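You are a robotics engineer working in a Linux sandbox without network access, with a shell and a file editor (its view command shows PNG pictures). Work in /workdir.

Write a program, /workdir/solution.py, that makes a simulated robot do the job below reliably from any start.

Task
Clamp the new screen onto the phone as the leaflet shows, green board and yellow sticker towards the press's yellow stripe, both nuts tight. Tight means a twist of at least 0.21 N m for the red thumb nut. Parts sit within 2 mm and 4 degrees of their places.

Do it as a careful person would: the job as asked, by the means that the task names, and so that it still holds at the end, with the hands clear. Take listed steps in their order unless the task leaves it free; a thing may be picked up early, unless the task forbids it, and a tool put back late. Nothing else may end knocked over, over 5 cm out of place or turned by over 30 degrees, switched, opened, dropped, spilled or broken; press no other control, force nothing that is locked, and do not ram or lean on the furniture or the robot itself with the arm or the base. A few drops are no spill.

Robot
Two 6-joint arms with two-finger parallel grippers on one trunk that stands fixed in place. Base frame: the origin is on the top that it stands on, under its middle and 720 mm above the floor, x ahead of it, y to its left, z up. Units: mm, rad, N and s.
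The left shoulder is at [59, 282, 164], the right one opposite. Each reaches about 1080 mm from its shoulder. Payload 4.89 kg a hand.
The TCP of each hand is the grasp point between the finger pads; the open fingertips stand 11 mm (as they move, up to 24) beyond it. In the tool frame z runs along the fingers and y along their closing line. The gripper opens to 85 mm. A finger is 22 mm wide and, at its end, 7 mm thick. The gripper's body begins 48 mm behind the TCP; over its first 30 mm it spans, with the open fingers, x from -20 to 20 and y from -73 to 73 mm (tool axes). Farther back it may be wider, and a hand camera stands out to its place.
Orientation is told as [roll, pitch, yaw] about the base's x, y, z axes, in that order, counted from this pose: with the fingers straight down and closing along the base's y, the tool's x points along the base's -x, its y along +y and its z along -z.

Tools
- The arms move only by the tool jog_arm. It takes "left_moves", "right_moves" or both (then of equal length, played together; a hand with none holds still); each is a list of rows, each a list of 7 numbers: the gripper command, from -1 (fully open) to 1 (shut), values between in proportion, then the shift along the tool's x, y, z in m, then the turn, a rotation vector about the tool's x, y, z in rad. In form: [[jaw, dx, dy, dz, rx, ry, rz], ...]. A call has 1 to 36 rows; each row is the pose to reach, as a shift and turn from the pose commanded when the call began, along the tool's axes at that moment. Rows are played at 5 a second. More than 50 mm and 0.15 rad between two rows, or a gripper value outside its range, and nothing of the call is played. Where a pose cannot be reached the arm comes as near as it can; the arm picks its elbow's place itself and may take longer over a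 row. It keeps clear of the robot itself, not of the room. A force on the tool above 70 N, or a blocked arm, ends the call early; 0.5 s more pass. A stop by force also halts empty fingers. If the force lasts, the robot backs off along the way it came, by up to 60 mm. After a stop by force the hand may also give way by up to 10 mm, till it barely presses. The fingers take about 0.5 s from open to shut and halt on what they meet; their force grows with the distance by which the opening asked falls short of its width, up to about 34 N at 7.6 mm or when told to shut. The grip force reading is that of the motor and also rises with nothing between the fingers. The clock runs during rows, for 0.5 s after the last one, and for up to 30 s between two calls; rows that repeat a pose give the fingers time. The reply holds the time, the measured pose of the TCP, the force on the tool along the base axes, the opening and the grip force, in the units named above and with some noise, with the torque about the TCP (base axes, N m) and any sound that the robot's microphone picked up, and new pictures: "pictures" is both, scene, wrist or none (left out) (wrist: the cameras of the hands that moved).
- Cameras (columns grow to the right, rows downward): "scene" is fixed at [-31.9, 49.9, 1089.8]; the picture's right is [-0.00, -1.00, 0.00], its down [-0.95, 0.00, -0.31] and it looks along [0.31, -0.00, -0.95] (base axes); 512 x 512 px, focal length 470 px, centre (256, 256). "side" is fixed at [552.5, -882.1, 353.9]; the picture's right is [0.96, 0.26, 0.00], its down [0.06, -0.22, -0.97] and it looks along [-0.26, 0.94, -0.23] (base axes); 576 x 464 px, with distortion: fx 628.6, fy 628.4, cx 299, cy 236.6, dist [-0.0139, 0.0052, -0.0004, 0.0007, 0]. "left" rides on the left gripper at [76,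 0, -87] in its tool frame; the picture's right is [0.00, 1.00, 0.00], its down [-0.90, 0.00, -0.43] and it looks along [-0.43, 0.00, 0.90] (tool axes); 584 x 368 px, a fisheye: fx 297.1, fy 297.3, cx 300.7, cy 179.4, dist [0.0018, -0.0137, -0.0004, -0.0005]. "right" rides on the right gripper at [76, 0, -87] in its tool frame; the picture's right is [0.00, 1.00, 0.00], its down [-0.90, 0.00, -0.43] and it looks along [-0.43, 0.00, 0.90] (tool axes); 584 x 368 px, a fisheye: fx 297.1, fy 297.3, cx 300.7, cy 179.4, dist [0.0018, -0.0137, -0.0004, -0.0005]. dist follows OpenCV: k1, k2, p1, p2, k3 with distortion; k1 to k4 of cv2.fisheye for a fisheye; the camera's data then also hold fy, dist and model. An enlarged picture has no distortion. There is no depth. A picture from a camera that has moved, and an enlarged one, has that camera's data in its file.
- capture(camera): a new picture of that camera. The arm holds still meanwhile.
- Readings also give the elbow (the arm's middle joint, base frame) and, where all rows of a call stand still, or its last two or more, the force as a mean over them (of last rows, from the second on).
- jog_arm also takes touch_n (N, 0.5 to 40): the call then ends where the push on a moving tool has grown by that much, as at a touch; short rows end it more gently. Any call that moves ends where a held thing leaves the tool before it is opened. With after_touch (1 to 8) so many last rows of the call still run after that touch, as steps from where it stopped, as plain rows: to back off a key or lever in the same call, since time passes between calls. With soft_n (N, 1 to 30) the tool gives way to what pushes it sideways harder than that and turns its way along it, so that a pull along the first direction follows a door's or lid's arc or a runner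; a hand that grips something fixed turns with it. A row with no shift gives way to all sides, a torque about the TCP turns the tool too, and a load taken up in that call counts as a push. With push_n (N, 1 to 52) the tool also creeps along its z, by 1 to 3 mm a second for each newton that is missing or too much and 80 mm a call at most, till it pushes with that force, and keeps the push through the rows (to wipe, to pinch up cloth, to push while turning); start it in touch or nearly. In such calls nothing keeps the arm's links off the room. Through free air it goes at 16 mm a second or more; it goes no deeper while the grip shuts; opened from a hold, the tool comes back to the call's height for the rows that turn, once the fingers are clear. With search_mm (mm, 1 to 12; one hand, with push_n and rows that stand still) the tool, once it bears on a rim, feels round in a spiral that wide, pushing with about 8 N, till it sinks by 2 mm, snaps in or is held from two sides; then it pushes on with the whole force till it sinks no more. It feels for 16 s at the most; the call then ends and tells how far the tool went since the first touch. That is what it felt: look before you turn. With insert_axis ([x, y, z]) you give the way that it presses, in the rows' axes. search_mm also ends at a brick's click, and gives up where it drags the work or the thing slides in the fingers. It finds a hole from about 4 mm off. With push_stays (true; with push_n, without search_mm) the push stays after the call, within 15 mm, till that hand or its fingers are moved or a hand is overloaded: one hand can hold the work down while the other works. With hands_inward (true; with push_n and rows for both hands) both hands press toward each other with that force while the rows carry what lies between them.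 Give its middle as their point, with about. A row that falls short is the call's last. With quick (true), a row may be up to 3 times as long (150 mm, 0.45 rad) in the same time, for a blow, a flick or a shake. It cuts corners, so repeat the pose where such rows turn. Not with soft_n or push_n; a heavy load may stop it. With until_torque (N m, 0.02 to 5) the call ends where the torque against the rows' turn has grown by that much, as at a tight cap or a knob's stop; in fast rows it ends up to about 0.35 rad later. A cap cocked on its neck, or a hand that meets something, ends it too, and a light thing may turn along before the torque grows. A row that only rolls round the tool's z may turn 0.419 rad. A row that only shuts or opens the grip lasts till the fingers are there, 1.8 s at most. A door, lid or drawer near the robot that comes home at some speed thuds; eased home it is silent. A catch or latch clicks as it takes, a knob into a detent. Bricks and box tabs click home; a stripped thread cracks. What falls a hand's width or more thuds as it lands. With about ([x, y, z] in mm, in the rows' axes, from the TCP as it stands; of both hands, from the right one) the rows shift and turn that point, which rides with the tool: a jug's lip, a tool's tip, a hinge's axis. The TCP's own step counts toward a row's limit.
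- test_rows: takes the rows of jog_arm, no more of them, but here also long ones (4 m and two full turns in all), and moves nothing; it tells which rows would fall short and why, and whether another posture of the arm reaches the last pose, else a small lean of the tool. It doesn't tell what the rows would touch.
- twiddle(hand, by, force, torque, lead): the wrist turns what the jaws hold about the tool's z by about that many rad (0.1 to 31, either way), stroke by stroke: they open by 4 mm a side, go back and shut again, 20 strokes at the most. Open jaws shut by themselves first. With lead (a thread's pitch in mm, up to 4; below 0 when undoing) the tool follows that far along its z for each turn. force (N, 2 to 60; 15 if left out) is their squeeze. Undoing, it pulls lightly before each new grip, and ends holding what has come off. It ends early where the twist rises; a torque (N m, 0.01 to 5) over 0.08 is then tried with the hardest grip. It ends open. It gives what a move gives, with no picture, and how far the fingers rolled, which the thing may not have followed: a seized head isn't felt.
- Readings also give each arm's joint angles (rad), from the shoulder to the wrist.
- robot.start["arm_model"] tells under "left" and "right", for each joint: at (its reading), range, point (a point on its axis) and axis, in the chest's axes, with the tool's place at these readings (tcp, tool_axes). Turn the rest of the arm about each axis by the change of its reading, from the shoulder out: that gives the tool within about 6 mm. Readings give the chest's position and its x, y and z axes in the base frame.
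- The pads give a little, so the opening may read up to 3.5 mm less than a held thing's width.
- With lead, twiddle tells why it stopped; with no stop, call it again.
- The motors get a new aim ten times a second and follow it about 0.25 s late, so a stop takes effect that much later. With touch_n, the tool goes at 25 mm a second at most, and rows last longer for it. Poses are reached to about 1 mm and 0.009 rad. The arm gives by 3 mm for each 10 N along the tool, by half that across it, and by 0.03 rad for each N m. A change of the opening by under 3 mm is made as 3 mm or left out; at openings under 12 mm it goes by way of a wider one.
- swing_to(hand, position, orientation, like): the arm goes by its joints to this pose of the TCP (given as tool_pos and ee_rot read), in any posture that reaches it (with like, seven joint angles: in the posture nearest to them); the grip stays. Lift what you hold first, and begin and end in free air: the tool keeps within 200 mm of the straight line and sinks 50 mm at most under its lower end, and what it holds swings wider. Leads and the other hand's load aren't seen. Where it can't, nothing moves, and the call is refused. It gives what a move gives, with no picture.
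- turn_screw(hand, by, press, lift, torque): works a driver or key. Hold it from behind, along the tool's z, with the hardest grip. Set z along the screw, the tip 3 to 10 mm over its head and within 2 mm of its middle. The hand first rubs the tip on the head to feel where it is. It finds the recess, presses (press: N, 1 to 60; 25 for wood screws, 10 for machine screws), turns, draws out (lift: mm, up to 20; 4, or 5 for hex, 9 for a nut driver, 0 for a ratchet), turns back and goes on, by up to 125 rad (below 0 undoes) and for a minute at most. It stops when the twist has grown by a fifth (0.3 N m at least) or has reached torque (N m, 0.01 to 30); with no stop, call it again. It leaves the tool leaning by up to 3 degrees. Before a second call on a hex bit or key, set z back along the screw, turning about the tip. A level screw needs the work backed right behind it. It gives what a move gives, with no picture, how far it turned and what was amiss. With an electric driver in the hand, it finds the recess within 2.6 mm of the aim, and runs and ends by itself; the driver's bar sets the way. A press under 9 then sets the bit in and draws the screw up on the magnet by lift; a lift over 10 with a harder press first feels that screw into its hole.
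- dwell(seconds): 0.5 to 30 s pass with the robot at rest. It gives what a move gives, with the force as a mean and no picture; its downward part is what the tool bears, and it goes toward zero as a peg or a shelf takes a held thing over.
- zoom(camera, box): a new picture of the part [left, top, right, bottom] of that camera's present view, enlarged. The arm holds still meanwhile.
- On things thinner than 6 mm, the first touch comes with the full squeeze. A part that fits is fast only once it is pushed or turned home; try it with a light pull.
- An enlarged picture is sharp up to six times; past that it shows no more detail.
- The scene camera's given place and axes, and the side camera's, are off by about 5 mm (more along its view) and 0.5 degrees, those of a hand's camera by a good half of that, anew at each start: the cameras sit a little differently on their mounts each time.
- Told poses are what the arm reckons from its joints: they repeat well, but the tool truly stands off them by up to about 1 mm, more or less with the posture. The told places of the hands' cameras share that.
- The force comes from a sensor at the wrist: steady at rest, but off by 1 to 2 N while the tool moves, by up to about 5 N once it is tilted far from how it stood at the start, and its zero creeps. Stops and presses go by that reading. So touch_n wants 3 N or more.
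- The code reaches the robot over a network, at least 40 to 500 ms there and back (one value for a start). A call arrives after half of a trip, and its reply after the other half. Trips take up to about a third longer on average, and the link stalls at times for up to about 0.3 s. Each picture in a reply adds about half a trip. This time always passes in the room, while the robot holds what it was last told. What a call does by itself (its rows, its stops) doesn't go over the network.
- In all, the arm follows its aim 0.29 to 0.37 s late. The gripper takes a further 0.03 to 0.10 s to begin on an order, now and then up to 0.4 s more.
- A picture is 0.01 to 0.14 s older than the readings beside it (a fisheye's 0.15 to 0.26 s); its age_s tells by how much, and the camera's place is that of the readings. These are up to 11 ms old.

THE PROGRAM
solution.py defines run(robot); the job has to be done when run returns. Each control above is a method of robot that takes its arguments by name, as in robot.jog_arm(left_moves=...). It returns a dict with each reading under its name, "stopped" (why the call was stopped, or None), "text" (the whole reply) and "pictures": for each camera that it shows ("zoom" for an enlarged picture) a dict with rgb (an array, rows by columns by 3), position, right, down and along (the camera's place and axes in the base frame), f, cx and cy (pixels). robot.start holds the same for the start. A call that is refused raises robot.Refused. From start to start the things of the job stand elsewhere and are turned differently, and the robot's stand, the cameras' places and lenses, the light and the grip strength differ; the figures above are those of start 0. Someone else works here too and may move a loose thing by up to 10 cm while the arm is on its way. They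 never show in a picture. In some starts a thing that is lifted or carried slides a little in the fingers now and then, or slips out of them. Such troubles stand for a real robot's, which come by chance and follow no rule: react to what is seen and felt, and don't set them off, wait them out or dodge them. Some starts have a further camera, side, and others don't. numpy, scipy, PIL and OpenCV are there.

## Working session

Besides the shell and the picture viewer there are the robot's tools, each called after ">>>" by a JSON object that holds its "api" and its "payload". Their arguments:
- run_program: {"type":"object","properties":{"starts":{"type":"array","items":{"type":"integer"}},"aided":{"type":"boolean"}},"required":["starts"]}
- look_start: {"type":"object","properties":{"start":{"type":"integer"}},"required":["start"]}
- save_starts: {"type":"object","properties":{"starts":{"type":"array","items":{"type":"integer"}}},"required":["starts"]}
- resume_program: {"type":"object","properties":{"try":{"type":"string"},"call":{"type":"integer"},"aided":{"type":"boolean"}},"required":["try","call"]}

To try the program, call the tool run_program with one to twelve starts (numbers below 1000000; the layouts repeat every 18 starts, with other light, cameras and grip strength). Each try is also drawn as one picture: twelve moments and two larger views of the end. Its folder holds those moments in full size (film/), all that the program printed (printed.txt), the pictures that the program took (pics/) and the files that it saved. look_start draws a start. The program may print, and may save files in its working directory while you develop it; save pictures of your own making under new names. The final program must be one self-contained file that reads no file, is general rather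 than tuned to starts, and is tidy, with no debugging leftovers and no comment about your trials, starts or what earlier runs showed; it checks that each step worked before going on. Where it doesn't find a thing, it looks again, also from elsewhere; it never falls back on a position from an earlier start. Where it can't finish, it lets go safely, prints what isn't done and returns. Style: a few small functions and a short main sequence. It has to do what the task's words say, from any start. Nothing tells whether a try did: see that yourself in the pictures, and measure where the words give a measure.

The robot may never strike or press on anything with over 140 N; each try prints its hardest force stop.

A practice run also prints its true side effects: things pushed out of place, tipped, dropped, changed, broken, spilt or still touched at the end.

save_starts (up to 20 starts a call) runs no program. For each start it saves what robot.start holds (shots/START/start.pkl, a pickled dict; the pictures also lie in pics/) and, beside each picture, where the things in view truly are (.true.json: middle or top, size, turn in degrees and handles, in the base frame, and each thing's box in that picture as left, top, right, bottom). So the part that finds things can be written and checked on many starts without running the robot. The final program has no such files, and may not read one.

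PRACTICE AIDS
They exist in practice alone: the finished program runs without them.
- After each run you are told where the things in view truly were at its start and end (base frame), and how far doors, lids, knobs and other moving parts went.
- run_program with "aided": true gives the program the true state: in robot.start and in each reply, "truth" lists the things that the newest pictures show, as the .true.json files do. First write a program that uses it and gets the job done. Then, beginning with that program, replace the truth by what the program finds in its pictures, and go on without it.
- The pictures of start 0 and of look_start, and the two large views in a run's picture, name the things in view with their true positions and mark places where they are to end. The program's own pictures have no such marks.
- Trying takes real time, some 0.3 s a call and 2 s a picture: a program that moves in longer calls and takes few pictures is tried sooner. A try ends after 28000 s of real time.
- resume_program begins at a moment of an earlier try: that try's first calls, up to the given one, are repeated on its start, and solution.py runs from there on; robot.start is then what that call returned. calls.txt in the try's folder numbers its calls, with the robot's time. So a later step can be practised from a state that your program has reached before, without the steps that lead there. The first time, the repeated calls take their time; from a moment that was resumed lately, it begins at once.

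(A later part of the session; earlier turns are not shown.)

```bash
cd /workdir && cat src/b_vision.py
```

```text
# ---------------------------------------------------------------- seeing

CELL = 2.0
BENCH = np.stack(np.meshgrid(np.arange(-140, 700, CELL), np.arange(-480, 560, CELL), indexing="ij"), -1)
CONTRAST = {"red": (1, -1, 0), "blue": (-1, 0, 1), "green": (-1, 1, 0), "yellow": (1, 0, -1), "orange": (1, 0, -1),
            "dark": (-0.33, -0.33, -0.33), "pale": (0.4, 0, 0.6)}


def camera_pose(picture):
    axes = np.array([picture["right"], picture["down"], picture["along"]]).T
    matrix = pose(*picture["position"])
    matrix[:3, :3] = Rotation.from_matrix(axes).as_matrix()
    return matrix


class View:
    """A picture and the pose of its camera."""

    def __init__(self, picture, camera=None):
        self.data = picture
        self.camera = camera_pose(picture) if camera is None else camera
        self.rgb = gaussian_filter(picture["rgb"].astype(np.float32), (0.8, 0.8, 0))
        self.hidden = np.zeros(self.rgb.shape[:2], np.uint8)

    def behind(self, solids):
        """The same view, with whatever lies behind these convex solids left out."""
        view = copy(self)
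        view.hidden = self.hidden.copy()
        for points in solids:
            hull = cv2.convexHull(self.project(points).clip(-9999, 9999).astype(np.int32))
            cv2.fillConvexPoly(view.hidden, hull, 1)
            cv2.polylines(view.hidden, [hull], True, 1, int(self.data["f"] / 100) + 2)
        return view

    def project(self, points, change=np.eye(4)):
        """Pixels of points in the base frame."""
        local = moved(inv(self.camera @ change), points)
        across, depth = norm(local[..., :2], axis=-1) + 1e-9, local[..., 2]
        if self.data.get("model") == "fisheye":
            angle = np.arctan2(across, depth)
            radius = angle * np.polyval([*self.data["dist"][::-1], 1], angle ** 2)
        else:
            radius = across / np.maximum(depth, 1e-3)
        centre = [self.data["cx"] - 0.5, self.data["cy"] - 0.5]
        return local[..., :2] * (self.data["f"] * radius / across)[..., None] + centre

    def colours(self, z):
        """Masks over BENCH of the colours seen on the level z, judged against the mat's."""
        pixels = self.project(np.dstack([BENCH, np.full(BENCH.shape[:2], z)])).astype(np.float32)
        rgb = cv2.remap(self.rgb, pixels, None, cv2.INTER_LINEAR) + 4
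        seen = rgb.max(2) > 5
        logs = np.log(rgb / mat_colour(rgb[seen]))
        red, blue, light = logs[..., 0] - logs[..., 1], logs[..., 2] - logs[..., 1], logs.mean(2)
        mat = (abs(red) < 0.085) & (abs(blue) < 0.13) & (light > -1.3)
        grey = ~mat & (red > -0.05) & (red < 0.5) & (blue > -0.2)
        masks = {"mat": mat, "red": (red > 0.6) & (blue > -0.45), "blue": (red < -0.2) & (blue > 0.3),
                 "green": (red < -0.11) & (blue < 0), "yellow": (red > 0.15) & (blue < -0.4),
                 "dark": grey & (light < -0.4), "pale": grey & (light > -0.5), "white": grey & (light > 0.1)}
        return {name: (mask & seen).astype(np.float32) for name, mask in masks.items()}


def mat_colour(samples):
    """The commonest greenish colour among the samples."""
    hues = np.log(samples[:, [0, 2]] / samples[:, [1]])
    counts, reds, blues = np.histogram2d(*hues.T, bins=(35, 50), range=((-0.8, -0.1), (-0.6, 0.4)))
    red, blue = np.unravel_index(gaussian_filter(counts, 1).argmax(), counts.shape)
    distance = norm(hues - [reds[red] + 0.01, blues[blue] + 0.01], axis=1)
    return np.median(samples[distance < distance.min() + 0.08], 0)


def at(field, points):
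    """Values of a field over BENCH at these points."""
    cells = (np.atleast_2d(points)[:, :2] - BENCH[0, 0]) / CELL
    return map_coordinates(field, cells.T, order=1, mode="nearest")


def paint(image, points, value, origin=BENCH[0, 0]):
    """Fill the outline of points, as seen from above."""
    cells = np.round((points[:, :2] - origin) / CELL * 16).astype(np.int32)
    cv2.fillConvexPoly(image, cv2.convexHull(cells[:, ::-1].copy()), value, shift=4)


def distance_to(mask):
    return CELL * cv2.distanceTransform((mask == 0).astype(np.uint8), cv2.DIST_L2, 5)


def spot(view, thing, z=0.0):
    """Where the thing's pattern of colours shows, lying at height z: (score, pose), best first."""
    masks = view.colours(z + thing.height)
    plain = len({face.colour for face in thing.faces}) == 1  # then it must stand out from its ground
    fields = [0.5 + 0.5 * masks["mat"] - plain * masks[thing.faces[0].colour]]
    fields += [masks.get(face.colour) if face.sign > 0 else None for face in thing.faces]
    half = int((np.hypot(thing.length, thing.width) / 2 + 12) / CELL)
    origin = np.full(2, -half * CELL)
    best, best_yaw = np.zeros((2, *BENCH.shape[:2]))
    for yaw in np.arange(0, 2 * np.pi / thing.ways, np.pi / 36) if thing.ways else [0]:
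        labels = np.full((2 * half + 1,) * 2, -1, np.int32)
        for margin, label in ((18, 0), (6, -1)):
            ring = slab(thing.length + margin, thing.width + margin, 14, [0])
            paint(labels, moved(pose(yaw=yaw), ring), label, origin)
        for label, face in enumerate(thing.faces, 1):
            paint(labels, moved(pose(yaw=yaw), face.points), label, origin)
        score = np.ones(BENCH.shape[:2])
        for label, field in enumerate(fields):
            if field is not None:
                region = (labels == label).astype(np.float32)
                score *= cv2.filter2D(field, -1, region / region.sum()).clip(0)
        best_yaw[score > best] = yaw
        best = np.maximum(best, score)
    found = []
    while best.max() > 0.2 and len(found) < 4:
        cell = np.unravel_index(best.argmax(), best.shape)
        found.append((best[cell], pose(*BENCH[cell], z, yaw=best_yaw[cell])))
        best[norm(BENCH - BENCH[cell], axis=2) < 0.7 * thing.length] = 0
    return found


def edges(view, face, place, reach, change):
    """Find a face's outline within reach (mm) of where it should show.

    Returns, for each point of the outline that lies in the picture: the point on the thing,
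    the pixel found, the outline's normal in mm per pixel, and whether the edge is clear.
    """
    corners = view.project(moved(place, face.points), change).astype(np.float32)
    hull = cv2.convexHull(corners, returnPoints=False)[:, 0]
    points, normals = [], []
    for i, j in zip(hull, np.roll(hull, -1)):
        count = int(norm(face.points[j] - face.points[i]) / 1.5) + 1
        points += list(np.linspace(face.points[i], face.points[j], 2 * count + 1)[1::2])
        normals += [(corners[j] - corners[i])[::-1] * [1, -1]] * count
    points, normals = np.array(points), np.array(normals) / (norm(normals, axis=1)[:, None] + 1e-9)
    pixels = view.project(moved(place, points), change)
    scale = view.data["f"] / norm(moved(place, points.mean(0)) - view.camera[:3, 3])
    steps = np.arange(-int(reach * scale) - 3, int(reach * scale) + 4)
    rays = pixels[:, None] + normals[:, None] * steps[:, None]
    profile = cv2.remap(view.rgb, rays.astype(np.float32), None, cv2.INTER_LINEAR, borderMode=cv2.BORDER_REPLICATE)
    if face.colour in CONTRAST:
        slope = (profile[:, :-2] - profile[:, 2:]) @ CONTRAST[face.colour] * face.sign
    else:  # white may show lighter or darker than its ground
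        ratio = np.log((profile[:, :-2] + 20) / (profile[:, 2:] + 20))
        slope = 250 * norm(ratio - 0.6 * ratio.mean(2, keepdims=True), axis=2)
    peak = (slope * (1 - 0.5 * (steps[1:-1] / steps[-1]) ** 2))[:, 1:-1].argmax(1) + 1
    before, top, after = (slope[np.arange(len(peak)), peak + k] for k in (-1, 0, 1))
    offset = steps[1:-1][peak] + (0.5 * (before - after) / np.minimum(before - 2 * top + after, -1e-3)).clip(-1, 1)
    clear = (top > max(5, 0.25 * np.percentile(top, 80))) & (peak > 1) & (peak < slope.shape[1] - 2)
    inside = ((pixels > 2) & (pixels < np.array(view.hidden.shape[::-1]) - 3)).all(1)
    inside &= map_coordinates(view.hidden, pixels.T[::-1], order=0) == 0
    return [a[inside] for a in (points, pixels + normals * offset[:, None], normals / scale, clear)]


def fit(views, thing, guess, spread, reach, squeeze=1e-6, camera_spread=()):
    """Fit the thing's outlines to the pictures, from a guess that is good to about spread.

    Returns its pose, the share of its outlines that the pictures bear out, and the change of
    the camera's mount, which is fitted too if camera_spread is given.
    """
    spread = np.r_[spread, squeeze, camera_spread]
    state = np.zeros(len(spread))

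    def unpack(values):
        return guess @ pose(*values[:6]) @ np.diag([1, 1 + values[6], 1, 1]), pose(*values[7:])

    def misses(values):
        place, change = unpack(values)
        return np.concatenate([((view.project(moved(place, points), change) - pixels) * normals).sum(1)
                               for view, (points, pixels, normals, _) in zip(views, found)])

    for span in np.geomspace(reach, 0.8, 5):
        place, change = unpack(state)
        found = [[np.concatenate(column) for column in
                  zip(*[edges(view, face, place, span, change) for face in thing.faces])] for view in views]
        clear = np.concatenate([columns[3] for columns in found])
        if clear.sum() < 12:
            return guess, 0.0, np.eye(4)
        weight = np.sqrt(clear.sum() / len(views) / 8) * 0.15

        def residuals(values):
            return np.r_[soften(misses(values)[clear], span / 4), weight * soften(values / spread, 2.0)]

        state = least_squares(residuals, state, x_scale=spread, max_nfev=12).x
    support = np.mean(clear & (abs(misses(state)) < 0.5))
    return guess @ pose(*state[:6]), support, pose(*state[7:])


def soften(errors, scale):
    """Errors as least squares should see them, so that those far beyond scale count little."""
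    return np.sign(errors) * scale * np.sqrt(np.log1p((errors / scale) ** 2))
```

```bash
cd /workdir && cat src/c_arm.py
```

```text
# ---------------------------------------------------------------- moving

TOOL_AXES = np.array([-1.0, 1.0, -1.0])  # the tool's axes, as signs of the hand frame's
WRIST_OFFSET = 138.0  # how far the TCP lies beside the plane that an arm swings in
JOINT_STEPS = np.array([0.5, 0.5, 0.5, 0.002, 0.002, 0.005])  # the miss that the motors' steps explain
OPEN = 85.0


def fingertips(opening):
    """How far the fingertips stand beyond the TCP."""
    return np.interp(opening, [22, 30, 44, 58, 72, 85], [24.5, 24.1, 22.2, 19.8, 16.0, 11.2])


def line(start, goal, step=40.0):
    """Poses along a straight line, one for each row."""
    shift = goal[:3, 3] - start[:3, 3]
    turn = Rotation.from_matrix(start[:3, :3].T @ goal[:3, :3]).as_rotvec()
    poses = []
    for part in np.linspace(0, 1, int(max(norm(shift) / step, norm(turn) / 0.12)) + 2)[1:]:
        poses.append(pose(*start[:3, 3] + part * shift))
        poses[-1][:3, :3] = start[:3, :3] @ Rotation.from_rotvec(part * turn).as_matrix()
    return poses


class Arm:
    """One arm, with its gripper and hand camera."""

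    def __init__(self, robot, side):
        self.robot, self.side, self.reply = robot, side, robot.start
        self.outward = 1 if side == "left" else -1
        self.base = np.array(robot.start["arm_model"][side]["point"][0][:2])
        self.lens = robot.start["pictures"][side]
        self.mount = inv(self.pose) @ camera_pose(self.lens)
        self.aim, self.opening = self.pose, OPEN

    def read(self, name):
        return np.array(self.reply[f"{self.side}_{name}"])

    @property
    def pose(self):
        return pose(*self.read("tool_pos"), *self.read("ee_rot"))

    @property
    def twist(self):
        return self.polar(self.aim)[5]

    def rows(self, poses):
        rows, last = [], np.zeros(3)
        for target in poses:
            step = inv(self.aim) @ target
            turn = Rotation.from_matrix(step[:3, :3]).as_rotvec()
            last = min(turn, turn * (1 - 2 * np.pi / (norm(turn) + 1e-9)), key=lambda t: norm(t - last))
            rows.append(np.r_[1 - 2 * self.opening / OPEN, step[:3, 3] * TOOL_AXES / 1000, last * TOOL_AXES].tolist())
        return {f"{self.side}_moves": rows}

    def reaches(self, poses):
        some = poses[::-(len(poses) // 30 + 1)][::-1]
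        return "every row is in reach" in self.robot.test_rows(**self.rows(some))["text"]

    def play(self, poses, **options):
        """Run through the poses. False if the arm was stopped or fell short."""
        for first in range(0, len(poses), 24):
            chunk = poses[first:first + 24]
            self.reply = self.robot.jog_arm(**self.rows(chunk), **options)
            miss = numbers(inv(chunk[-1]) @ self.pose)
            if self.reply["stopped"] or norm(miss[:3]) > 4 or norm(miss[3:]) > 0.04:
                self.aim = self.pose
                return False
            # Rows count from the commanded pose, which is not told: it is reckoned from the misses.
            self.aim = chunk[-1] @ pose(*miss - 0.75 * miss.clip(-JOINT_STEPS, JOINT_STEPS))
        return True

    def move(self, goal, step=40.0, **options):
        return self.play(line(self.aim, goal, step) + [goal], **options)

    def roll(self, twist, lead=0.0, **options):
        """Roll the hand about its own axis to this twist, following a thread of that lead."""
        by = twist - self.twist
        turns = [*np.linspace(0, by, int(abs(by) / 0.4) + 2)[1:], by]
        return self.play([self.aim @ pose(z=lead * turn / (2 * np.pi), yaw=turn) for turn in turns], **options)

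    def jaws(self, opening):
        self.opening = min(opening, OPEN)
        self.play([self.aim] * 3)

    def holds(self, width):
        return -5 < self.read("gripper_width") - width < 3

    def polar(self, place):
        """Distance and bearing from the arm's base, height, tilt, and the last joint's twist."""
        x, y, z, roll, pitch, yaw = numbers(place) - [*self.base, 0, 0, 0, 0]
        distance, bearing = np.hypot(x, y), np.arctan2(y, x)
        return np.array([distance, bearing, z, roll, pitch, wrap(yaw - self.heading(distance, bearing))])

    def heading(self, distance, bearing):
        return bearing + self.outward * np.arcsin(min(WRIST_OFFSET / distance, 1))

    def from_polar(self, distance, bearing, z, roll=0.0, pitch=0.0, twist=0.0):
        x, y = self.base + distance * np.array([np.cos(bearing), np.sin(bearing)])
        return pose(x, y, z, roll, pitch, twist + self.heading(distance, bearing))

    def route(self, goal, hub):
        """Poses that lead up, round the arm's base and down. Wide turns are made over the hub."""
        start, end, middle = self.polar(self.aim), self.polar(goal), self.polar(hub)
        twist = start[5].clip(-2.75, 2.75)
        stops = [start, np.r_[start[:5], twist], end.copy(), end]
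        if abs(end[5] - twist) > 0.6:
            stops[2:2] = [np.r_[middle[:5], twist], np.r_[middle[:5], end[5]]]
        for stop in stops[1:-1]:
            stop[2] = max(start[2], end[2])
        poses = []
        for a, b in zip(stops, stops[1:]):
            span = abs(b - a)
            length = norm([span[0], span[1] * max(a[0], b[0]), span[2]])
            count = int(max(length / 32, (span[3:].sum() + 1.5 * span[1] + span[0] / 400) / 0.13) + 0.98)
            poses += [self.from_polar(*a + (b - a) * k / count) for k in range(1, count + 1)]
            poses += poses[-1:] * (count > 0)
        return poses + [goal]

    def look(self, points=None):
        """A picture from the hand camera, enlarged on these points if any are given."""
        camera = self.pose @ self.mount
        if points is None:
            return View(self.robot.capture(camera=self.side)["pictures"][self.side], camera)
        pixels = View(self.lens, camera).project(points)
        size = np.array(self.lens["rgb"].shape[1::-1])
        low, high = (pixels.min(0) - 18).clip(0, size - 60), (pixels.max(0) + 18).clip(60, size)
        box = [int(edge) for edge in (*low, *high)]
        return View(self.robot.zoom(camera=self.side, box=box)["pictures"]["zoom"], camera)

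    def fingers(self):
        """The two fingers as convex solids in the base frame."""
        gap = self.read("gripper_width") / 2
        return [moved(self.pose, np.r_[slab(22, 7, 0, [2 - fingertips(2 * gap)], 0, side * (gap + 3.5)),
                                       slab(26, 14, 0, [-4], 0, side * (gap + 7)),
                                       slab(36, 50, 0, [25, 45], 0, side * (gap + 20))]) for side in (1, -1)]
```

```bash
cd /workdir && sed -n 1,330p src/d_job.py
```

```text
# ---------------------------------------------------------------- the job

TRIES = 8  # how often a step is tried
HOVER = 135.0  # TCP height from which things are looked at; what is held then clears the studs
HIGH = 370.0  # TCP height that clears the leaflets
LYING = (8, 8, 1, 0.02, 0.02, 0.15)  # how well a spotted thing's pose is known
HELD = (3, 1, 2, 0.01, 0.08, 0.02)  # how a thing may shift in the fingers
SEATED = (1, 1, 3, 0.03, 0.03, 0.03)  # how a thing may lie off its seat
THREADED = (1, 1, 1, 0.003, 0.003, 0.01)  # how a nut may stand on its stud
SUPPORT = 0.45  # the share of a thing's outlines that a picture must bear out
OFF_CENTRE = 33.0  # the fingers pass between the brackets if they grip within this of the middle
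BESIDE = pose(0, -95, HOVER)  # where, in the press's frame, a carried thing is turned and waits
STEEP = 0.36  # a thing that leans sideways by more leaves no room for a finger at its foot
SHOVE = 130.0  # far enough to push a thing past the brackets and a stud
FLAT = np.pi / 4  # the angle from one flat of a nut to the next
STROKE = 3.5 * FLAT  # the wrist turns a nut from this twist to its opposite
SNUG = (0.8, 0.3)  # how far above their seats the first nut and the second are left until both are on
TIGHT = 0.35  # N m that a nut is tightened to
HOLDING = 0.2  # N m that a tight nut withstands the other way

# How a thing may lie that has fallen onto or against another: height, roll and pitch.
STACKED = [(0, 0, 0), (14, 0, 0), (34, 0, 0), (48, 0, 0)]
LEANING = [(z, way * roll, way * pitch) for way in (1, -1) for z, roll, pitch in (
    (8, 0.28, 0), (20, 0.75, 0), (38, 0.3, 0), (8, 0, 0.13), (25, 0, 0.4), (52, 0, 0.4))]


def outline(thing, place, margin=0.0):
    length, width = thing.length + 2 * margin, thing.width + 2 * margin
    return moved(place, slab(length, width, 6 if thing.ways else width / 2, [0, thing.height]))


def alike(thing, seen, other):
    """Of the poses in which a symmetrical thing looks as seen, the one nearest to other."""
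    turn = numbers(inv(seen) @ other)[5]
    if thing.ways:
        turn = round(turn * thing.ways / (2 * np.pi)) * 2 * np.pi / thing.ways
    return seen @ pose(yaw=turn)


def flat(place):
    x, y, _, _, _, yaw = numbers(place)
    return pose(x, y, yaw=yaw)


def apart(one, other):
    return norm(one[:2, 3] - other[:2, 3])


def could_lie(thing, place):
    return -5 < outline(thing, place)[:, 2].min() < 52 and tilt(place) < (1.1 if thing.ways else 0.2)


def grip_height(thing, roll=0.0):
    """The TCP's height above a thing's underside: the fingers cover 5 mm of its side, if the mat lets them."""
    return fingertips(thing.width) + max(min(0.2 * thing.height, thing.height - 5), 10 * abs(roll) - 1)


def standing_proud(thing, off):
    """How much higher than it should a thing stands that lies so far off its seat."""
    return outline(thing, off)[:, 2].max() - thing.height if thing.ways else off[2, 3] - THREAD * (thing is NUT)


def rim_above(z):
    """How far the brackets or studs that take a part stand above its seat at this height."""
    return (BRACKET_TOP if z < BRACKET_TOP else STUD_TOP) - z


def fmt(m):  # DBG
    n = numbers(m)  # DBG
    return f"[{n[0]:.2f} {n[1]:.2f} {n[2]:.2f} | {np.degrees(n[3]):.2f} {np.degrees(n[4]):.2f} {np.degrees(n[5]):.2f}]"  # DBG


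def TRUTH(reply):  # DBG
    t = reply.get("truth") or []  # DBG
    TRUTH.p = ([e["yaw"] for e in t if e["name"] == "gold pressure bar"] or [getattr(TRUTH, "p", 0)])[0]  # DBG
    return [int((e["yaw"] - TRUTH.p) % 360) for e in sorted(t, key=lambda e: e["centre"][1]) if "red thumb" in e["name"] and e["centre"][2] > 50]  # DBG


class Job:
    def __init__(self, robot):
        self.robot = robot
        self.arms = [Arm(robot, side) for side in ("left", "right")]
        self.arm = self.arms[1]
        self.press = pose(260, 0, 0)
        self.placed = []  # (thing, its seat in the press's frame)
        self.thing = self.held = None  # what the working hand holds, and its pose in that hand
        self.overviews = []
        self.emptied = []  # places that things have left since the overviews were taken
        self.to_tall = None
        self.mishaps = 0  # how often the present step has gone wrong

    # ---- getting about

    def go(self, goal, arm=None):
        """Travel to a pose; where the arm falls short on the way, it goes round by the press."""
        arm, hub = arm or self.arm, self.press @ BESIDE
        for stops in ([goal], [arm.from_polar(*arm.polar(hub)[:3]), goal]):
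            if all(arm.play(arm.route(stop, hub)) for stop in stops):
                return
            if arm.reply["stopped"]:
                break
        raise Trouble(f"the {arm.side} arm could not get through")

    def rise(self):
        """Lift the hand straight up to the height that it travels at."""
        arm = self.arm
        arm.move(raised(arm.aim, max(HOVER - arm.aim[2, 3], 0)), 25)

    def park(self, arm):
        """Fold an arm back behind its shoulder, where the other arm can reach past it."""
        self.go(arm.from_polar(540, arm.outward * 2.5, HIGH), arm)

    def use(self, arm):
        """Bring this arm out over the middle of the bench, and the other one away."""
        if arm is not self.arm:
            self.park(self.arm)
            self.arm = arm
            self.go(arm.from_polar(*arm.polar(self.press)[:2], HIGH))

    def survey(self):
        """Two wide pictures of the bench from the working arm, looking out and looking back."""
        arm, views = self.arm, []
        for x, yaw in ((350, 0), (250, -arm.outward * 0.9 * np.pi)):
            self.go(pose(x, arm.outward * 120, HIGH, yaw=yaw))
            views.append(arm.look())
        return views

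    def scene(self):
        return View(self.robot.capture(camera="scene")["pictures"]["scene"])

    # ---- the press

    def start(self):
        """Survey the bench, and measure the press and each hand camera's mount."""
        for arm in self.arms:
            self.use(arm)
            for _ in range(3):
                views = self.survey()
                self.spot_press(views)
                if self.calibrate(views):
                    break
            else:
                raise Trouble("the press could not be measured")
            self.overviews += views
        taken = self.taken_up()
        paint(taken, moved(self.press, slab(PLATE.length + 30, PLATE.width + 30, 0, [0])), 0)
        tall = cv2.morphologyEx(taken, cv2.MORPH_OPEN, np.ones((37, 37)))
        self.to_tall = distance_to(cv2.dilate(tall, np.ones((15, 15))) & taken)

    def taken_up(self):
        """A mask of the bench where no overview shows bare mat."""
        return (sum(view.colours(0)["mat"] for view in self.overviews) == 0).astype(np.uint8)

    def spot_press(self, views):
        """Place the press roughly, by its plate or else by the top of the stack on it."""
        thing, seat = ([(PLATE, np.eye(4))] + [entry for entry in self.placed if entry[0].ways])[-1]
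        found = [hit for view in views for hit in spot(view, thing, seat[2, 3])]
        found = found or spot(self.scene(), thing, seat[2, 3])
        if not found:
            raise Trouble("the press is nowhere to be seen")
        self.press = alike(thing, max(found, key=lambda hit: hit[0])[1], self.press @ seat) @ inv(seat)

    def calibrate(self, earlier):
        """Fit the press and the camera's mount together, to views from four sides."""
        arm, press, views = self.arm, self.press, []
        stands = [press @ pose(x, 0, HOVER, yaw=yaw)
                  for x, yaw in ((-15, 0), (15, np.pi), (50, np.pi / 2), (-50, -np.pi / 2))]
        for stand in sorted(stands, key=lambda place: arm.polar(place)[5]):
            if abs(arm.polar(stand)[5]) < 2.95:
                self.go(stand)
                views.append(arm.look(outline(PLATE, press)))
                press, support, change = fit(views, EMPTY_PRESS, press, (8, 8, 0.01, 0.004, 0.004, 0.1), 12,
                                             camera_spread=(3, 3, 6, 0.006, 0.006, 0.006))
                print("cal", arm.side, fmt(press), round(support, 2), fmt(arm.mount @ change))  # DBG
                if support < 0.6:
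                    return False
                press[2, 3], arm.mount = 0, arm.mount @ change
                for view in views + earlier:
                    view.camera = view.camera @ change
        self.press = flat(press)
        return True

    def covers(self):
        """The solids that may hide the press from the hand camera."""
        things = [(thing, self.press @ seat) for thing, seat in self.placed]
        if self.thing:
            things.append((self.thing, self.arm.pose @ self.held))
        return self.arm.fingers() + [outline(*entry) for entry in things]

    def fit_press(self, view, shift):
        """The press's pose in a picture, if it lies within shift (mm) of where it was."""
        press, support, _ = fit([view.behind(self.covers())], EMPTY_PRESS, self.press,
                                (shift / 2, shift / 2, 0.4, 0.002, 0.002, shift / 200), shift + 1)
        print("  press", fmt(inv(self.press) @ press), round(support, 2))  # DBG
        return press if support > 0.6 else None

    def measure_press(self, stand):
        """Measure the press from this hand pose in its own frame, following it if it has moved."""
        for attempt in range(4):
            self.go(self.press @ stand)
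            view = self.arm.look(outline(PLATE, self.press))
            press = self.fit_press(view, 10 if attempt else 5)
            if press is not None:
                shift, self.press = apart(press, self.press), flat(press)
                if shift < 3:
                    return view
            elif attempt:
                self.spot_press(self.survey())
        raise Trouble("the press could not be measured")

    # ---- picking a part up

    def sightings(self, thing):
        """Places where the thing may lie, each with its picture; then new pictures are taken."""
        yield from self.spotted(thing, self.overviews)
        self.overviews, self.emptied = [], []
        for arm in sorted(self.arms, key=lambda arm: arm is not self.arm):
            self.use(arm)
            views = self.survey()
            self.overviews += views
            yield from self.spotted(thing, views)
        yield from self.spotted(thing, [self.scene()])

    def spotted(self, thing, views):
        found = [(score, place, view) for view in views for score, place in spot(view, thing)]
        tried, least = list(self.emptied), 0.25 if thing.ways else 0.4
        for score, place, view in sorted(found, key=lambda hit: -hit[0]):
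            if score > least and self.loose(thing, place) and all(apart(place, other) > 25 for other in tried):
                tried.append(place)
                least = max(least, 0.6 * score)
                print("  sighting", fmt(place), round(score, 2))  # DBG
                yield place, view

    def loose(self, thing, place):
        """Whether a sighting can be of a loose part, not of a fitted one or of something big."""
        on_press = (abs(moved(inv(self.press), place[:3, 3])[:2]) < [PLATE.length / 2, PLATE.width / 2]).all()
        fitted = any(other is thing and apart(place, self.press @ seat) < 24 for other, seat in self.placed)
        return at(self.to_tall, place[:3, 3])[0] > 8 and not fitted and (self.mishaps or not on_press)

    def locate(self, view, thing, near):
        """The thing's pose in a picture, about there, or None. After a mishap it need not lie flat."""
        guesses = [near] if near[2, 3] > 3 else []
        for z, roll, pitch in (STACKED + LEANING * (thing.ways > 0)) if self.mishaps else [(near[2, 3], 0, 0)]:
            guesses += [guess @ pose(roll=roll, pitch=pitch) for _, guess in spot(view, thing, z)
                        if apart(guess, near) < 160 and self.loose(thing, guess)]
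        fits = [fit([view], thing, guess, LYING, reach)[:2] for guess in guesses for reach in (3, 8)]
        fits = [(support - tilt(seen) / 5 - abs(seen[2, 3]) / 300 - apart(seen, near) / 500, seen, support) for seen, support in fits
                if support > SUPPORT + tilt(seen) / 8 and self.loose(thing, seen) and could_lie(thing, seen)]
        print("  hover", self.arm.side, [(fmt(p), float(round(s, 2))) for _, p, s in sorted(fits, key=lambda hit: -hit[0])[:3]])  # DBG
        return alike(thing, max(fits, key=lambda hit: hit[0])[1], near) if fits else None

    def grips(self, arm, thing, place, view):
        """(cost, hand pose) of each way to grip the thing, those with most room about them first."""
        others = cv2.morphologyEx(1 - view.colours(0)["mat"], cv2.MORPH_OPEN, np.ones((2, 2)))
        eye, own = view.camera[:3, 3], outline(thing, place, margin=3)
        paint(others, eye + (own - eye) * eye[2] / (eye[2] - own[:, 2:]), 0)
        to_any = distance_to(others)
        studs = moved(self.press, np.array([[x, 0, 0] for x in STUDS]))[:, :2]
        ranked = []
        for shift in (0, 15, -15, 30, -30, 48, -48) if thing.ways else (0,):
            for yaw in np.arange(0, 2 * np.pi, np.pi if thing.ways else np.pi / 12):
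                grip = place @ pose(shift, 0, grip_height(thing, numbers(place)[3]), yaw=yaw)
                fingers = moved(grip, slab(22, thing.width + 28, 0, [0]))
                body = moved(grip, np.array([[0, 66, 0], [0, -66, 0], [-85, 0, 0]]))
                twist = arm.polar(grip)[5]
                cost = (abs(shift) / 3 + 20 * (abs(shift) > OFF_CENTRE) + abs(twist) + 2 * abs(twist - arm.twist)
                        + 3 * (5 - at(to_any, fingers)).clip(0).sum()
                        + 0.5 * (35 - at(self.to_tall, body)).clip(0).sum()
                        + 2 * (28 - norm(body[:2, None, :2] - studs, axis=2)).clip(0).sum())
                if abs(twist) < 2.9:  # chance varies the choice when a step keeps going wrong
                    ranked.append((cost + np.random.uniform(0, 15 * max(self.mishaps - 1, 0)), grip))
        return sorted(ranked, key=lambda pair: pair[0])

    def can_reach(self, goal):
        above = raised(goal, HOVER - goal[2, 3])
        return self.arm.reaches(self.arm.route(above, self.press @ BESIDE) + line(above, goal))

    def plan_grip(self, thing, place, view):
        """Choose the arm and a grip that it can reach; awkward grips come last."""
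        def effort(arm):
            distance = arm.polar(place)[0]
            return distance - 150 * (arm is self.arm) + 1000 * (distance < 290)

        for low, high in ((0, 30), (30, np.inf)):
            for arm in sorted(self.arms, key=effort):
                for cost, grip in self.grips(arm, thing, place, view)[:16]:
                    if low <= cost < high:
                        self.use(arm)
                        if self.can_reach(grip):
                            print("  plan", arm.side, round(cost), round((inv(place) @ grip)[0, 3]))  # DBG
                            return grip
        return None

    def approach(self, thing, place, view):
        """Close in on a sighting, looking again on the way. Returns the thing's pose and the grip."""
        for _ in range(6):
            if abs(numbers(place)[3]) > STEEP or tilt(place) > 0.6:
                place = self.shove(thing, place)
            grip = self.plan_grip(thing, place, view)
            if grip is None:
                return None
            arm = self.arm
            arm.opening = thing.width + 14
            self.go(raised(grip, HOVER - grip[2, 3]))
            view = arm.look()
            seen = self.locate(view, thing, place)
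            if seen is None:
                return None
            change, hold, place = numbers(inv(place) @ seen), inv(place) @ grip, seen
            if norm(change[:3]) > 14 or norm(change[3:]) > 0.15:
                continue
            arm.move(place @ hold @ pose(z=35))
            seen, support, _ = fit([arm.look(outline(thing, place))], thing, place, LYING, 3)
            print("  low", fmt(seen), round(support, 2))  # DBG
            if support > SUPPORT + 0.1:
                seen = alike(thing, seen, place)
                return seen, seen @ hold
            self.rise()
        return None

    def shove(self, thing, place):
        """Push a thing by its end, away from the press, to give the fingers room. Returns its new place."""
        arm = self.arm
        way = flat(place) @ pose(yaw=np.pi * (place[:2, 0] @ (place - self.press)[:2, 3] < 0))
        start = way @ pose(-thing.length / 2 - 18, 0, max(place[2, 3] - 2, 1.5) + fingertips(0))
        start = pose(*thing.height * place[:2, 2]) @ start @ pose(yaw=np.pi / 2)
        start = min(start, start @ pose(yaw=np.pi), key=lambda hand: abs(arm.polar(hand)[5]))
        arm.opening = 0
```

```bash
cd /workdir && sed -n 331,800p src/d_job.py
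```

```text
        self.go(raised(start, HOVER - start[2, 3]))
        if not arm.move(start, 5, touch_n=4):
            arm.move(raised(arm.aim, 2))
        print("  hook", fmt(inv(start) @ arm.pose), arm.read("contact_force"))  # DBG
        arm.move(pose(*SHOVE * way[:2, 0]) @ arm.aim, 6, touch_n=11)
        print("  pulled", fmt(inv(start) @ arm.pose), arm.read("contact_force"))  # DBG
        shift = (arm.aim - start)[:2, 3]
        self.rise()
        return pose(*0.9 * shift) @ flat(place)

    def pick(self, thing):
        """Find the thing, grip it and lift it."""
        for sighting, view in self.sightings(thing):
            found = self.approach(thing, sighting, view)
            if found:
                break
        else:
            raise Trouble(f"the {thing.name} was not found")
        arm, (place, grip) = self.arm, found
        self.emptied += [sighting, place]
        if arm.move(grip @ pose(z=20)):
            arm.move(grip, 4, touch_n=6)
        if arm.aim[2, 3] > grip[2, 3] + 1.5:
            if self.mishaps and thing.ways:
                self.rise()
                self.shove(thing, place)
            raise Trouble(f"the fingers met something beside the {thing.name}")
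        arm.jaws(0)
        print("  grip", fmt(inv(arm.pose) @ place), arm.read("gripper_width"), arm.read("grip_force"), arm.read("contact_force"))  # DBG
        if not arm.holds(thing.width):
            arm.jaws(thing.width + 14)
            raise Trouble(f"the fingers missed the {thing.name}")
        self.thing, self.held = thing, inv(arm.pose) @ place
        if not thing.ways:
            self.held = alike(thing, self.held, np.eye(4))
        self.in_hand()
        away = 25 * grip[:2, 3] / norm(grip[:2, 3]) * (norm(grip[:2, 3]) < 150)  # from the camera's post
        low = raised(arm.aim, 22)
        arm.play(line(arm.aim, low, 12) + line(low, pose(*away) @ low))
        self.rise()

    # ---- carrying a part and putting it in

    def in_hand(self):
        """Measure the held thing's pose in the hand anew. Returns the picture."""
        arm, thing = self.arm, self.thing
        if not arm.holds(thing.width):
            raise Trouble(f"the {thing.name} is not in the fingers")
        view = arm.look(outline(thing, arm.pose @ self.held))
        pivot = pose(z=-fingertips(thing.width) + 2)
        slides = [pivot @ pose(x, 0, z, 0, pitch) @ inv(pivot)
                  for pitch in (0, 0.15, -0.15, 0.35, -0.35) for x, z in ((0, 0), (4, 0), (-4, 0), (0, -3))]
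        best, most = None, 0.0
        for slide in slides:
            seen, support, _ = fit([view], thing, arm.pose @ slide @ self.held, HELD, 2 + thing.length / 50,
                                   squeeze=0.05 if "pad" in thing.name else 1e-6)
            if support > most + 0.03:
                best, most = seen, support
            if most > 0.7:
                break
        if most < SUPPORT:
            raise Trouble(f"the {thing.name} does not show in the fingers as it should")
        self.held = alike(thing, inv(arm.pose) @ best, self.held)
        print("  in hand", fmt(self.held), round(most, 2), arm.read("gripper_width"), "" if slide is slides[0] else "multi")  # DBG
        return view

    def easier_way(self, seat):
        """The held thing's seat, turned the way that suits the wrist if it fits both ways round."""
        def effort(way):
            twist = self.arm.polar(self.press @ way @ inv(self.held))[5]
            return abs(twist - self.arm.twist) + 10 * (abs(twist) > 2.6)

        return min(seat, seat @ pose(yaw=np.pi), key=effort) if self.thing.ways == 2 else seat

    def put(self, seat):
        """Lower the held thing onto its seat; it stays in the fingers."""
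        arm, thing = self.arm, self.thing
        seat, z = self.easier_way(seat), seat[2, 3]
        rim, depth = rim_above(z), THREAD * (thing is NUT)
        self.measure_press(BESIDE @ flat(seat @ inv(self.held)))
        self.check_hold()
        arm.move(self.press @ seat @ pose(z=HOVER - z + self.held[2, 3]) @ inv(self.held))
        for nudge in ((0, 0), (0, 0), (1, 0), (-1, 0), (0, 1), (0, -1)):
            arm.move(self.press @ seat @ pose(z=rim + 6) @ inv(self.held), 15)
            view = self.check_hold()
            press = self.fit_press(view, 1) if z < BRACKET_TOP else None
            place = (self.press if press is None else press) @ seat
            arm.move(place @ pose(*nudge, rim + 2) @ inv(self.held))
            free = arm.move(place @ pose(*nudge, depth - 1) @ inv(self.held), 1.5, touch_n=8 if thing.ways else 4)
            self.in_hand()
            off = inv(place) @ arm.pose @ self.held
            print("  down", free, fmt(off), arm.read("contact_force"), arm.read("torque"))  # DBG
            if standing_proud(thing, off) < min(rim - 2, 3.5 if thing.ways else 6):
                return
            arm.move(raised(arm.aim, rim + 6 - off[2, 3]), 8)
        raise Trouble(f"the {thing.name} did not go into its place")

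    def check_hold(self):
        """Measure the hold, which has to leave the hand clear of brackets and studs."""
        view = self.in_hand()
        if abs(self.held[0, 3]) > OFF_CENTRE or tilt(self.held) > 0.2:
            raise Trouble(f"the {self.thing.name} needs a better grip")
        return view

    def release(self):
        self.arm.jaws(self.thing.width + 12)
        self.thing = self.held = None
        self.rise()

    def lay_down(self):
        """Lower what the hand holds onto a bare part of the mat, which also sets it level."""
        arm, thing = self.arm, self.thing
        room = distance_to(self.taken_up())
        spine = np.linspace(-1, 1, 5)[:, None] * [(thing.length - thing.width) / 2, 0, 0]
        hold = inv(flat(self.held))
        places = [pose(x, y, yaw=yaw) for x in range(150, 430, 20) for y in range(-200, 300, 20)
                  for yaw in np.arange(4) * np.pi / 2 + numbers(self.press)[5]]
        places.sort(key=lambda place: apart(place, arm.aim) / 30 + abs(arm.polar(place @ hold)[5])
                    - min(at(room, moved(place, spine)).min() - thing.width / 2, 25))
        for place in places[:20]:
            goal = raised(place @ hold, fingertips(thing.width))
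            if self.can_reach(goal):
                self.go(raised(goal, HOVER - goal[2, 3]))
                arm.move(goal, 5, touch_n=10)
                print("  laid", fmt(arm.pose), arm.read("contact_force"))  # DBG
                if arm.aim[2, 3] < max(goal[2, 3], -self.held[2, 3]) + 5:
                    break
                self.rise()

    def let_go(self):
        """Leave the hand empty and above everything."""
        arm = self.arm
        if self.thing and arm.read("gripper_width") > 2:
            self.rise()
            self.lay_down()
            self.release()
        self.thing = self.held = None
        if arm.opening == 0:
            arm.jaws(NUT.width)
        self.rise()

    def seen_on(self, thing, seat):
        """Look at a thing in the press. Returns how it lies off its seat, or None if it is not there."""
        arm = self.arm
        guesses = [seat @ pose(z=z) for z in (0, 3, 6, 9)] + [seat @ pose(yaw=np.pi)] * (thing.ways == 1)
        stand = pose(z=HOVER) @ flat(inv(self.press) @ arm.aim)
        for shift in ((-15, 0), (0, 25), (0, -25)):
            self.measure_press(stand @ pose(*shift))
            view = arm.look(outline(thing, self.press @ seat)).behind(arm.fingers())
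            seen, support = max((fit([view], thing, self.press @ guess, SEATED, 2)[:2] for guess in guesses),
                                key=lambda hit: hit[1])
            off = alike(thing, inv(self.press @ seat) @ seen, np.eye(4))
            print("  seated", fmt(off), round(support, 2))  # DBG
            if support > SUPPORT + 0.12 and norm(off[:2, 3]) < 2.5 and abs(numbers(off)[5]) < 0.07:
                return off
        return None

    def in_place(self, thing, seat):
        off = self.seen_on(thing, seat)
        return off is not None and standing_proud(thing, off) < min(rim_above(seat[2, 3]) - 1, 6)

    def fell_in(self, thing, seat):
        """Whether the thing lies in its place although the step went wrong."""
        with suppress(Trouble):
            self.go(self.press @ pose(z=HOVER) @ flat(seat))
            return self.in_place(thing, seat)
        return False

    def install(self, thing, x, z):
        """One step of the leaflet, tried again after a mishap."""
        seat = pose(x, 0, z, yaw=np.pi * (x < 0))
        for self.mishaps in range(TRIES):
            try:
                self.pick(thing)
                self.put(seat)
                self.release()
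                if self.in_place(thing, seat):
                    break
                raise Trouble(f"the {thing.name} does not lie in its place")
            except Trouble as trouble:
                print(f"Mishap: {trouble}.")
                print("  TROUBLE", trouble, self.arm.reply["stopped"])  # DBG
                self.let_go()
                if self.fell_in(thing, seat):
                    break
                self.overviews = []
        else:
            raise Trouble(f"the {thing.name} could not be fitted")
        self.placed.append((thing, seat))
        if thing is NUT:
            self.run_down(seat, SNUG[x < 0])

    # ---- the nuts

    def reach_nut(self, seat):
        """Lower the open fingers about a nut on its stud. Returns its height above its seat."""
        self.arm.opening = NUT.width + 12
        self.rise()
        self.go(self.press @ pose(z=HOVER) @ flat(seat) @ pose(-15))
        for _ in range(3):
            off = self.seen_on(NUT, seat)
            if off is not None and self.arm.move(self.press @ seat @ pose(z=off[2, 3] + grip_height(NUT)), 5, touch_n=8):
                return off[2, 3]
            self.rise()
        raise Trouble("the fingers did not get about a nut")

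    def wind_up(self, seat, gap):
        """Roll the open hand back for a stroke and centre it on the nut. Returns the nut's height."""
        arm = self.arm
        for _ in range(3):
            arm.roll(STROKE)
            guess = pose(*arm.aim[:2, 3], seat[2, 3] + gap)
            view = arm.look(outline(NUT, guess)).behind(arm.fingers())
            seen, support = max((fit([view], NUT, guess, THREADED, reach)[:2] for reach in (2, 4)),
                                key=lambda hit: hit[1])
            print("  nut", fmt(inv(self.press @ seat) @ seen), round(support, 2), round(gap, 2))  # DBG
            if support > SUPPORT:
                arm.move(pose(*seen[:3, 3] + [0, 0, grip_height(NUT)], yaw=numbers(arm.aim)[5]))
                return seen[2, 3] - seat[2, 3]
            gap = self.reach_nut(seat)
        raise Trouble("a nut does not show between the fingers")

    def run_down(self, seat, snug):
        """Spin a nut down its stud until it nearly bears. Counting its flats is finer than looking."""
        arm, gap = self.arm, THREAD
        self.reach_nut(seat)
        for _ in range(16):
            seen = self.wind_up(seat, gap)
            gap = np.clip(gap, seen - 1, seen + 1)
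            turn = min(round((gap - snug) / PITCH * 8) * FLAT, 2 * STROKE)
            if turn <= 0:
                return
            arm.jaws(0)
            free = arm.roll(STROKE - turn, PITCH, until_torque=0.25)
            print("  stroke", free, round(turn, 2), arm.read("contact_force"), arm.read("torque"), TRUTH(arm.reply))  # DBG
            gap -= (STROKE - arm.twist) / (2 * np.pi) * PITCH
            arm.jaws(NUT.width + 12)
        raise Trouble("a nut does not run down its stud")

    def twist_nut(self, rest, torque, most):
        """Roll the gripped nut in small steps, by so much at most. True once it resists with this torque.

        A torque below zero is one that undoes. rest is a reply taken with the fingers open.
        """
        arm, way = self.arm, np.sign(torque)
        force, (*_, zero) = (np.array(rest[f"{arm.side}_{name}"]) for name in ("contact_force", "torque"))
        end = np.clip(arm.twist - way * most, -2.95, 2.95)
        log = []  # DBG
        while (felt := way * (arm.read("torque")[2] - zero)) < abs(torque):
            turn = -way * (0.1 if way > 0 and felt < 0.15 else 0.04)
            if way * (arm.twist + turn - end) < 0:
                print("   twist", torque, "no", " ".join(log), TRUTH(arm.reply))  # DBG
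                return False
            shift = 0.08 * (arm.read("contact_force") - force - [0, 0, 3]).clip(-4, 4)  # no pull, no side force
            arm.play([pose(*shift) @ arm.aim @ pose(z=PITCH * turn / (2 * np.pi), yaw=turn)] * 2)
            log.append(f"{(arm.read('torque')[2] - zero) * 100:.0f}" + "~" * int(norm(arm.read('contact_force') - force - [0, 0, 3]) > 6))  # DBG
        print("   twist", torque, "yes", " ".join(log), TRUTH(arm.reply))  # DBG
        return True

    def turn_nut(self, seat):
        """Tighten a nut by up to half a turn. True if it is down and resists both ways, as under load."""
        arm = self.arm
        gap = self.wind_up(seat, self.reach_nut(seat))
        rest = self.robot.dwell(seconds=0.5)
        print("  turn", seat[0, 3], round(gap, 2), TRUTH(rest))  # DBG
        arm.jaws(0)
        arm.move(raised(arm.aim, -1.5))
        tight = self.twist_nut(rest, TIGHT, np.pi)
        if tight:
            tight = self.twist_nut(rest, -HOLDING, 0.4)
            tight &= self.twist_nut(rest, TIGHT, 0.9)
        arm.jaws(NUT.width + 12)
        return tight and gap < 1.5

    def tighten(self):
        """Bring the nuts up by turns until neither gives any more."""
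        firm = 0
        for _, seat in self.placed[:-3:-1] * 10:
            firm = firm + 1 if self.turn_nut(seat) else 0
            if firm == 3:
                return
        raise Trouble("the nuts did not get tight")


def run(robot):
    job = Job(robot)
    try:
        job.start()
        for thing, x, z in STEPS:
            print("=====", thing.name, job.arm.reply["time"])  # DBG
            job.install(thing, x, z)
        job.tighten()
        print("Done: the screen is clamped and both nuts are tight.")
    except (Trouble, robot.Refused) as trouble:
        left = [f"fit the {thing.name}" for thing, _, _ in STEPS[len(job.placed):]] + ["tighten the nuts"]
        print(f"Stopped: {trouble}. Not done: {', '.join(left)}.")
    with suppress(Trouble, robot.Refused):
        job.let_go()
        job.park(job.arm)
```

```bash
cd /workdir && cat exp/h.py; echo ------; cat rs.py; echo ------; cat tl.py; echo ------; cat lib2.py; ls runs | tail -5; ls runs/041 | head -30
```

```text
# ---- practice harness
import pickle, os, builtins


def print(*a, **k):
    with open("log.txt", "a") as f:
        builtins.print(*a, file=f)
    if str(a[0]).startswith(("Done", "Stopped", "Mishap", "!")):
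        builtins.print(*a)


KNOWN = {"hardest press of base, trunk or arm so far", "stops so far", "stopped", "text", "time", "pictures", "truth", "fingers rolled", "strokes", "zoom", "capture", "taken", "enlarged"}


class Counting:
    def __init__(self, robot, count=0):
        self._robot, self.count = robot, count
        self.start, self.Refused = robot.start, robot.Refused

    def __getattr__(self, name):
        def call(**kw):
            self.count += 1
            reply = getattr(self._robot, name)(**kw)
            if reply.get("stopped") and "asked" not in reply["stopped"]:
                print("  STOP", self.count, name, reply["stopped"])
            for key in reply:
                if name not in ("zoom", "capture", "test_rows") and key not in KNOWN and not key.startswith(("left_", "right_", "chest", "left joints", "right joints")):
                    print("  KEY", self.count, name, key, str(reply[key])[:200])
            return reply
        return call


def save(job, name):
    robot = job.robot
    job.robot = job.arms[0].robot = job.arms[1].robot = None
    views = job.overviews
    job.overviews = [(v.data, v.camera) for v in views]
    state = dict(job.__dict__); state["arms"] = [a.__dict__ for a in job.arms]; state["arm"] = job.arms.index(job.arm)
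    state["placed"] = [(t.name, s) for t, s in job.placed]; state["thing"] = job.thing and job.thing.name
    pickle.dump((robot.count, state), open(f"state_{name}.pkl", "wb"))
    job.overviews = views
    job.robot = job.arms[0].robot = job.arms[1].robot = robot
    print("saved", name, "at call", robot.count)


def load(robot, path):
    count, state = pickle.load(open(path, "rb"))
    robot = Counting(robot, count)
    job = Job.__new__(Job); job.mishaps = 0; job.__dict__.update(state); job.robot = robot
    things = {t.name: t for t, _, _ in STEPS}
    job.arms = []
    for d in state["arms"]:
        a = Arm.__new__(Arm); a.__dict__.update(d); a.robot = robot; job.arms.append(a)
    job.arm = job.arms[state["arm"]]
    job.overviews = [View(*v) for v in state["overviews"]]
    job.placed = [(things[n], s) for n, s in state["placed"]]; job.thing = things.get(state["thing"])
    return job


_install, _tighten, _run = Job.install, Job.tighten, run


def install(self, *a, **k):
    save(self, len(self.placed))
    return _install(self, *a, **k)


def tighten(self, *a, **k):
    save(self, len(self.placed))
    return _tighten(self, *a, **k)


Job.install, Job.tighten = install, tighten


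def find_state(robot):
    import glob
    for f in sorted(glob.glob("/workdir/runs/*/state_*.pkl"), reverse=True):
        c, st = pickle.load(open(f, "rb"))
        r = st["arms"][st["arm"]]["reply"]
        if abs(r["time"] - robot.start["time"]) < 6 and all(norm(np.subtract(r[k + "_tool_pos"], robot.start[k + "_tool_pos"])) < 3 for k in ("left", "right")):
            print("state", f, c); return f


def carry_on(job, upto=10):
    try:
        for thing, x, z in STEPS[len(job.placed):upto]:
            print("=====", thing.name, job.arm.reply["time"])
            job.install(thing, x, z)
        if upto > 9:
            job.tighten()
        print("Done")
    except Trouble as t:
        print("Stopped", t)


def run(robot):
    if robot.start["time"] > 1:
        job = load(robot, find_state(robot))
        carry_on(job, globals().get("UPTO", 10))
        job.let_go(); job.park(job.arm)
    else:
        _run(Counting(robot))


def load_at(robot, path, side):
    job = load(robot, path)
    for a in job.arms:
        a.reply = robot.start; a.aim = a.pose; a.opening = float(a.read("gripper_width"))
    job.arm = job.arms[side == "right"]
    return job
------
import sys,glob,re
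for d in sorted(glob.glob(f'/workdir/runs/{sys.argv[1]}*')):
    t=open(d+'/log.txt').read().split('\n')
    print('##',d.split('/')[-1])
    step=''; n=0; turns=[]
    for l in t:
        if l.startswith('====='): step=l[6:]; n=0
        if l.startswith('  down'):
            n+=1
            if n>1: print('  [%s] again'%step,l[:70])
        if l.startswith('  turn'):
            w=l.split(); steps=[x for x in w if '/' in x]
            turns.append(f"{'+' if w[1][0]!='-' else '-'}{w[3]}:{'|'.join(x.split('/')[0] for x in steps[-2:])}"+('~%d'%sum('~' in x for x in steps) if sum('~' in x for x in steps)>2 else '')); last=w[2]+' gap '+w[4]
        elif re.match(r'  (TROUBLE|STOP|laid|hook|pulled)|Stopped|Done|Traceback|\w*Error|RAMP|->',l) or ('  KEY' in l and 'as was asked' not in l and 'dwell' not in l and 'left the tool' not in l) or '  stroke False' in l or (l.startswith('  plan') and int(l.split()[2])>=30): print(('[%s]'%step if l.startswith('  ') else '')+l[:260 if l.startswith('RAMP') else 130])
    if turns: print('  turns',' '.join(turns),'target',last)
------
import sys,glob
for d in sorted(glob.glob(f'/workdir/runs/{sys.argv[1]}*')):
    print('##',d.split('/')[-1],end='')
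    for l in open(d+'/log.txt'):
        l=l.rstrip()
        if l.startswith('  turn'): w=l.split(); print('\n',' ',w[1][0] if w[1][0]=='-' else '+',w[2],''.join(w[3:]),end='')
        elif l.startswith('   twist'):
            w=l.split(); st=w[3:-2]; n=int(sys.argv[2]) if len(sys.argv)>2 else 7
            print(' |'+('' if w[2]=='yes' else 'NO'),(f'({len(st)},{sum("~" in x for x in st)}~) ' if len(st)>n else '')+' '.join(st[-n:]),''.join(w[-2:]) if float(w[1])>0 or w[2]=='no' else '',end='')
        elif l.startswith(('VAR','RAMP','Done','Stopped')) or 'heard' in l: print('\n'+l[:150],end='')
    print()
------
import json,glob,pickle,sys
exec(open('/workdir/src/a_models.py').read()+open('/workdir/src/b_vision.py').read()+open('/workdir/src/c_arm.py').read()+open('/workdir/src/d_job.py').read())
from PIL import Image
def pic(path):
    d=json.load(open(path.replace('.png','.json'))); d['rgb']=np.array(Image.open(path).convert('RGB')); return d
046_start15
047_start5
048_start15
049_start4
050_start15ls: cannot access 'runs/041': No such file or directory
```

```bash
cd /workdir && ls runs | sed -n '1,200p' | tr '\n' ' '; echo; ls runs/041_start1 runs/041_start1/pics | head -50; cat runs/041_start1/log.txt; df -h . | tail -1
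```

```text
002_start17 003_start17 004_start17 005_start17 006_start14 009_start17 010_start17 011_start17 012_start17 013_start17 014_start17 015_start0 015_start13 015_start17 015_start6 016_start0 017_start0 018_start0 019_start0 020_start0 021_start0 022_start0 023_start0 023_start13 023_start17 023_start6 024_start17 025_start17 026_start17 027_start17 028_start11 028_start16 028_start2 028_start3 028_start6 028_start8 029_start3 030_start3 031_start3 032_start3 033_start8 034_start8 035_start8 036_start8 037_start8 038_start8 039_start8 040_start8 041_start1 041_start10 041_start12 041_start15 041_start4 041_start5 041_start7 041_start9 042_start12 043_start12 044_start12 045_start15 046_start15 047_start5 048_start15 049_start4 050_start15 
runs/041_start1:
calls.txt
film
film.png
log.txt
pics
printed.txt
solution.py

runs/041_start1/pics:
000_left.json
000_left.png
000_right.json
000_right.png
000_scene.json
000_scene.png
000_side.json
000_side.png
009_left.json
009_left.png
013_left.json
013_left.png
016_zoom.json
016_zoom.png
020_zoom.json
020_zoom.png
024_zoom.json
024_zoom.png
027_zoom.json
027_zoom.png
041_right.json
041_right.png
045_right.json
045_right.png
051_zoom.json
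051_zoom.png
055_right.json
055_right.png
059_right.json
059_right.png
064_zoom.json
064_zoom.png
068_right.json
068_right.png
072_right.json
072_right.png
077_zoom.json
077_zoom.png
cal left [220.71 11.00 0.00 | -0.04 -0.07 90.08] 0.77 [-76.38 0.51 83.75 | 154.41 -0.12 89.91]
cal left [222.73 10.22 0.00 | -0.15 -0.08 90.04] 0.81 [-77.92 1.14 83.86 | 154.53 -0.16 89.92]
cal left [222.73 10.14 -0.00 | -0.21 -0.08 90.01] 0.82 [-77.93 1.13 83.68 | 154.51 -0.20 89.87]
cal left [222.72 10.09 -0.00 | -0.24 -0.04 90.09] 0.82 [-78.23 1.23 83.64 | 154.41 -0.14 89.93]
cal right [257.66 -58.70 0.00 | 0.11 0.09 1.76] 0.15 [-74.59 -0.93 77.01 | 151.49 -4.23 91.91]
cal right [252.33 -59.01 0.00 | 0.12 0.11 0.98] 0.15 [-76.51 -0.90 81.24 | 151.73 -2.91 91.26]
cal right [253.01 -51.54 0.00 | 0.13 0.10 0.61] 0.11 [-76.37 -0.83 83.94 | 153.63 -3.05 91.32]
Stopped: the press could not be measured. Not done: fit the red pad, fit the phone body, fit the screen, fit the blue pad, fit the pressure bar, fit the collar, fit the collar, fit the thumb nut, fit the thumb nut, tighten the nuts.
/dev/vda        252G  4.4G   77G   6% /
```

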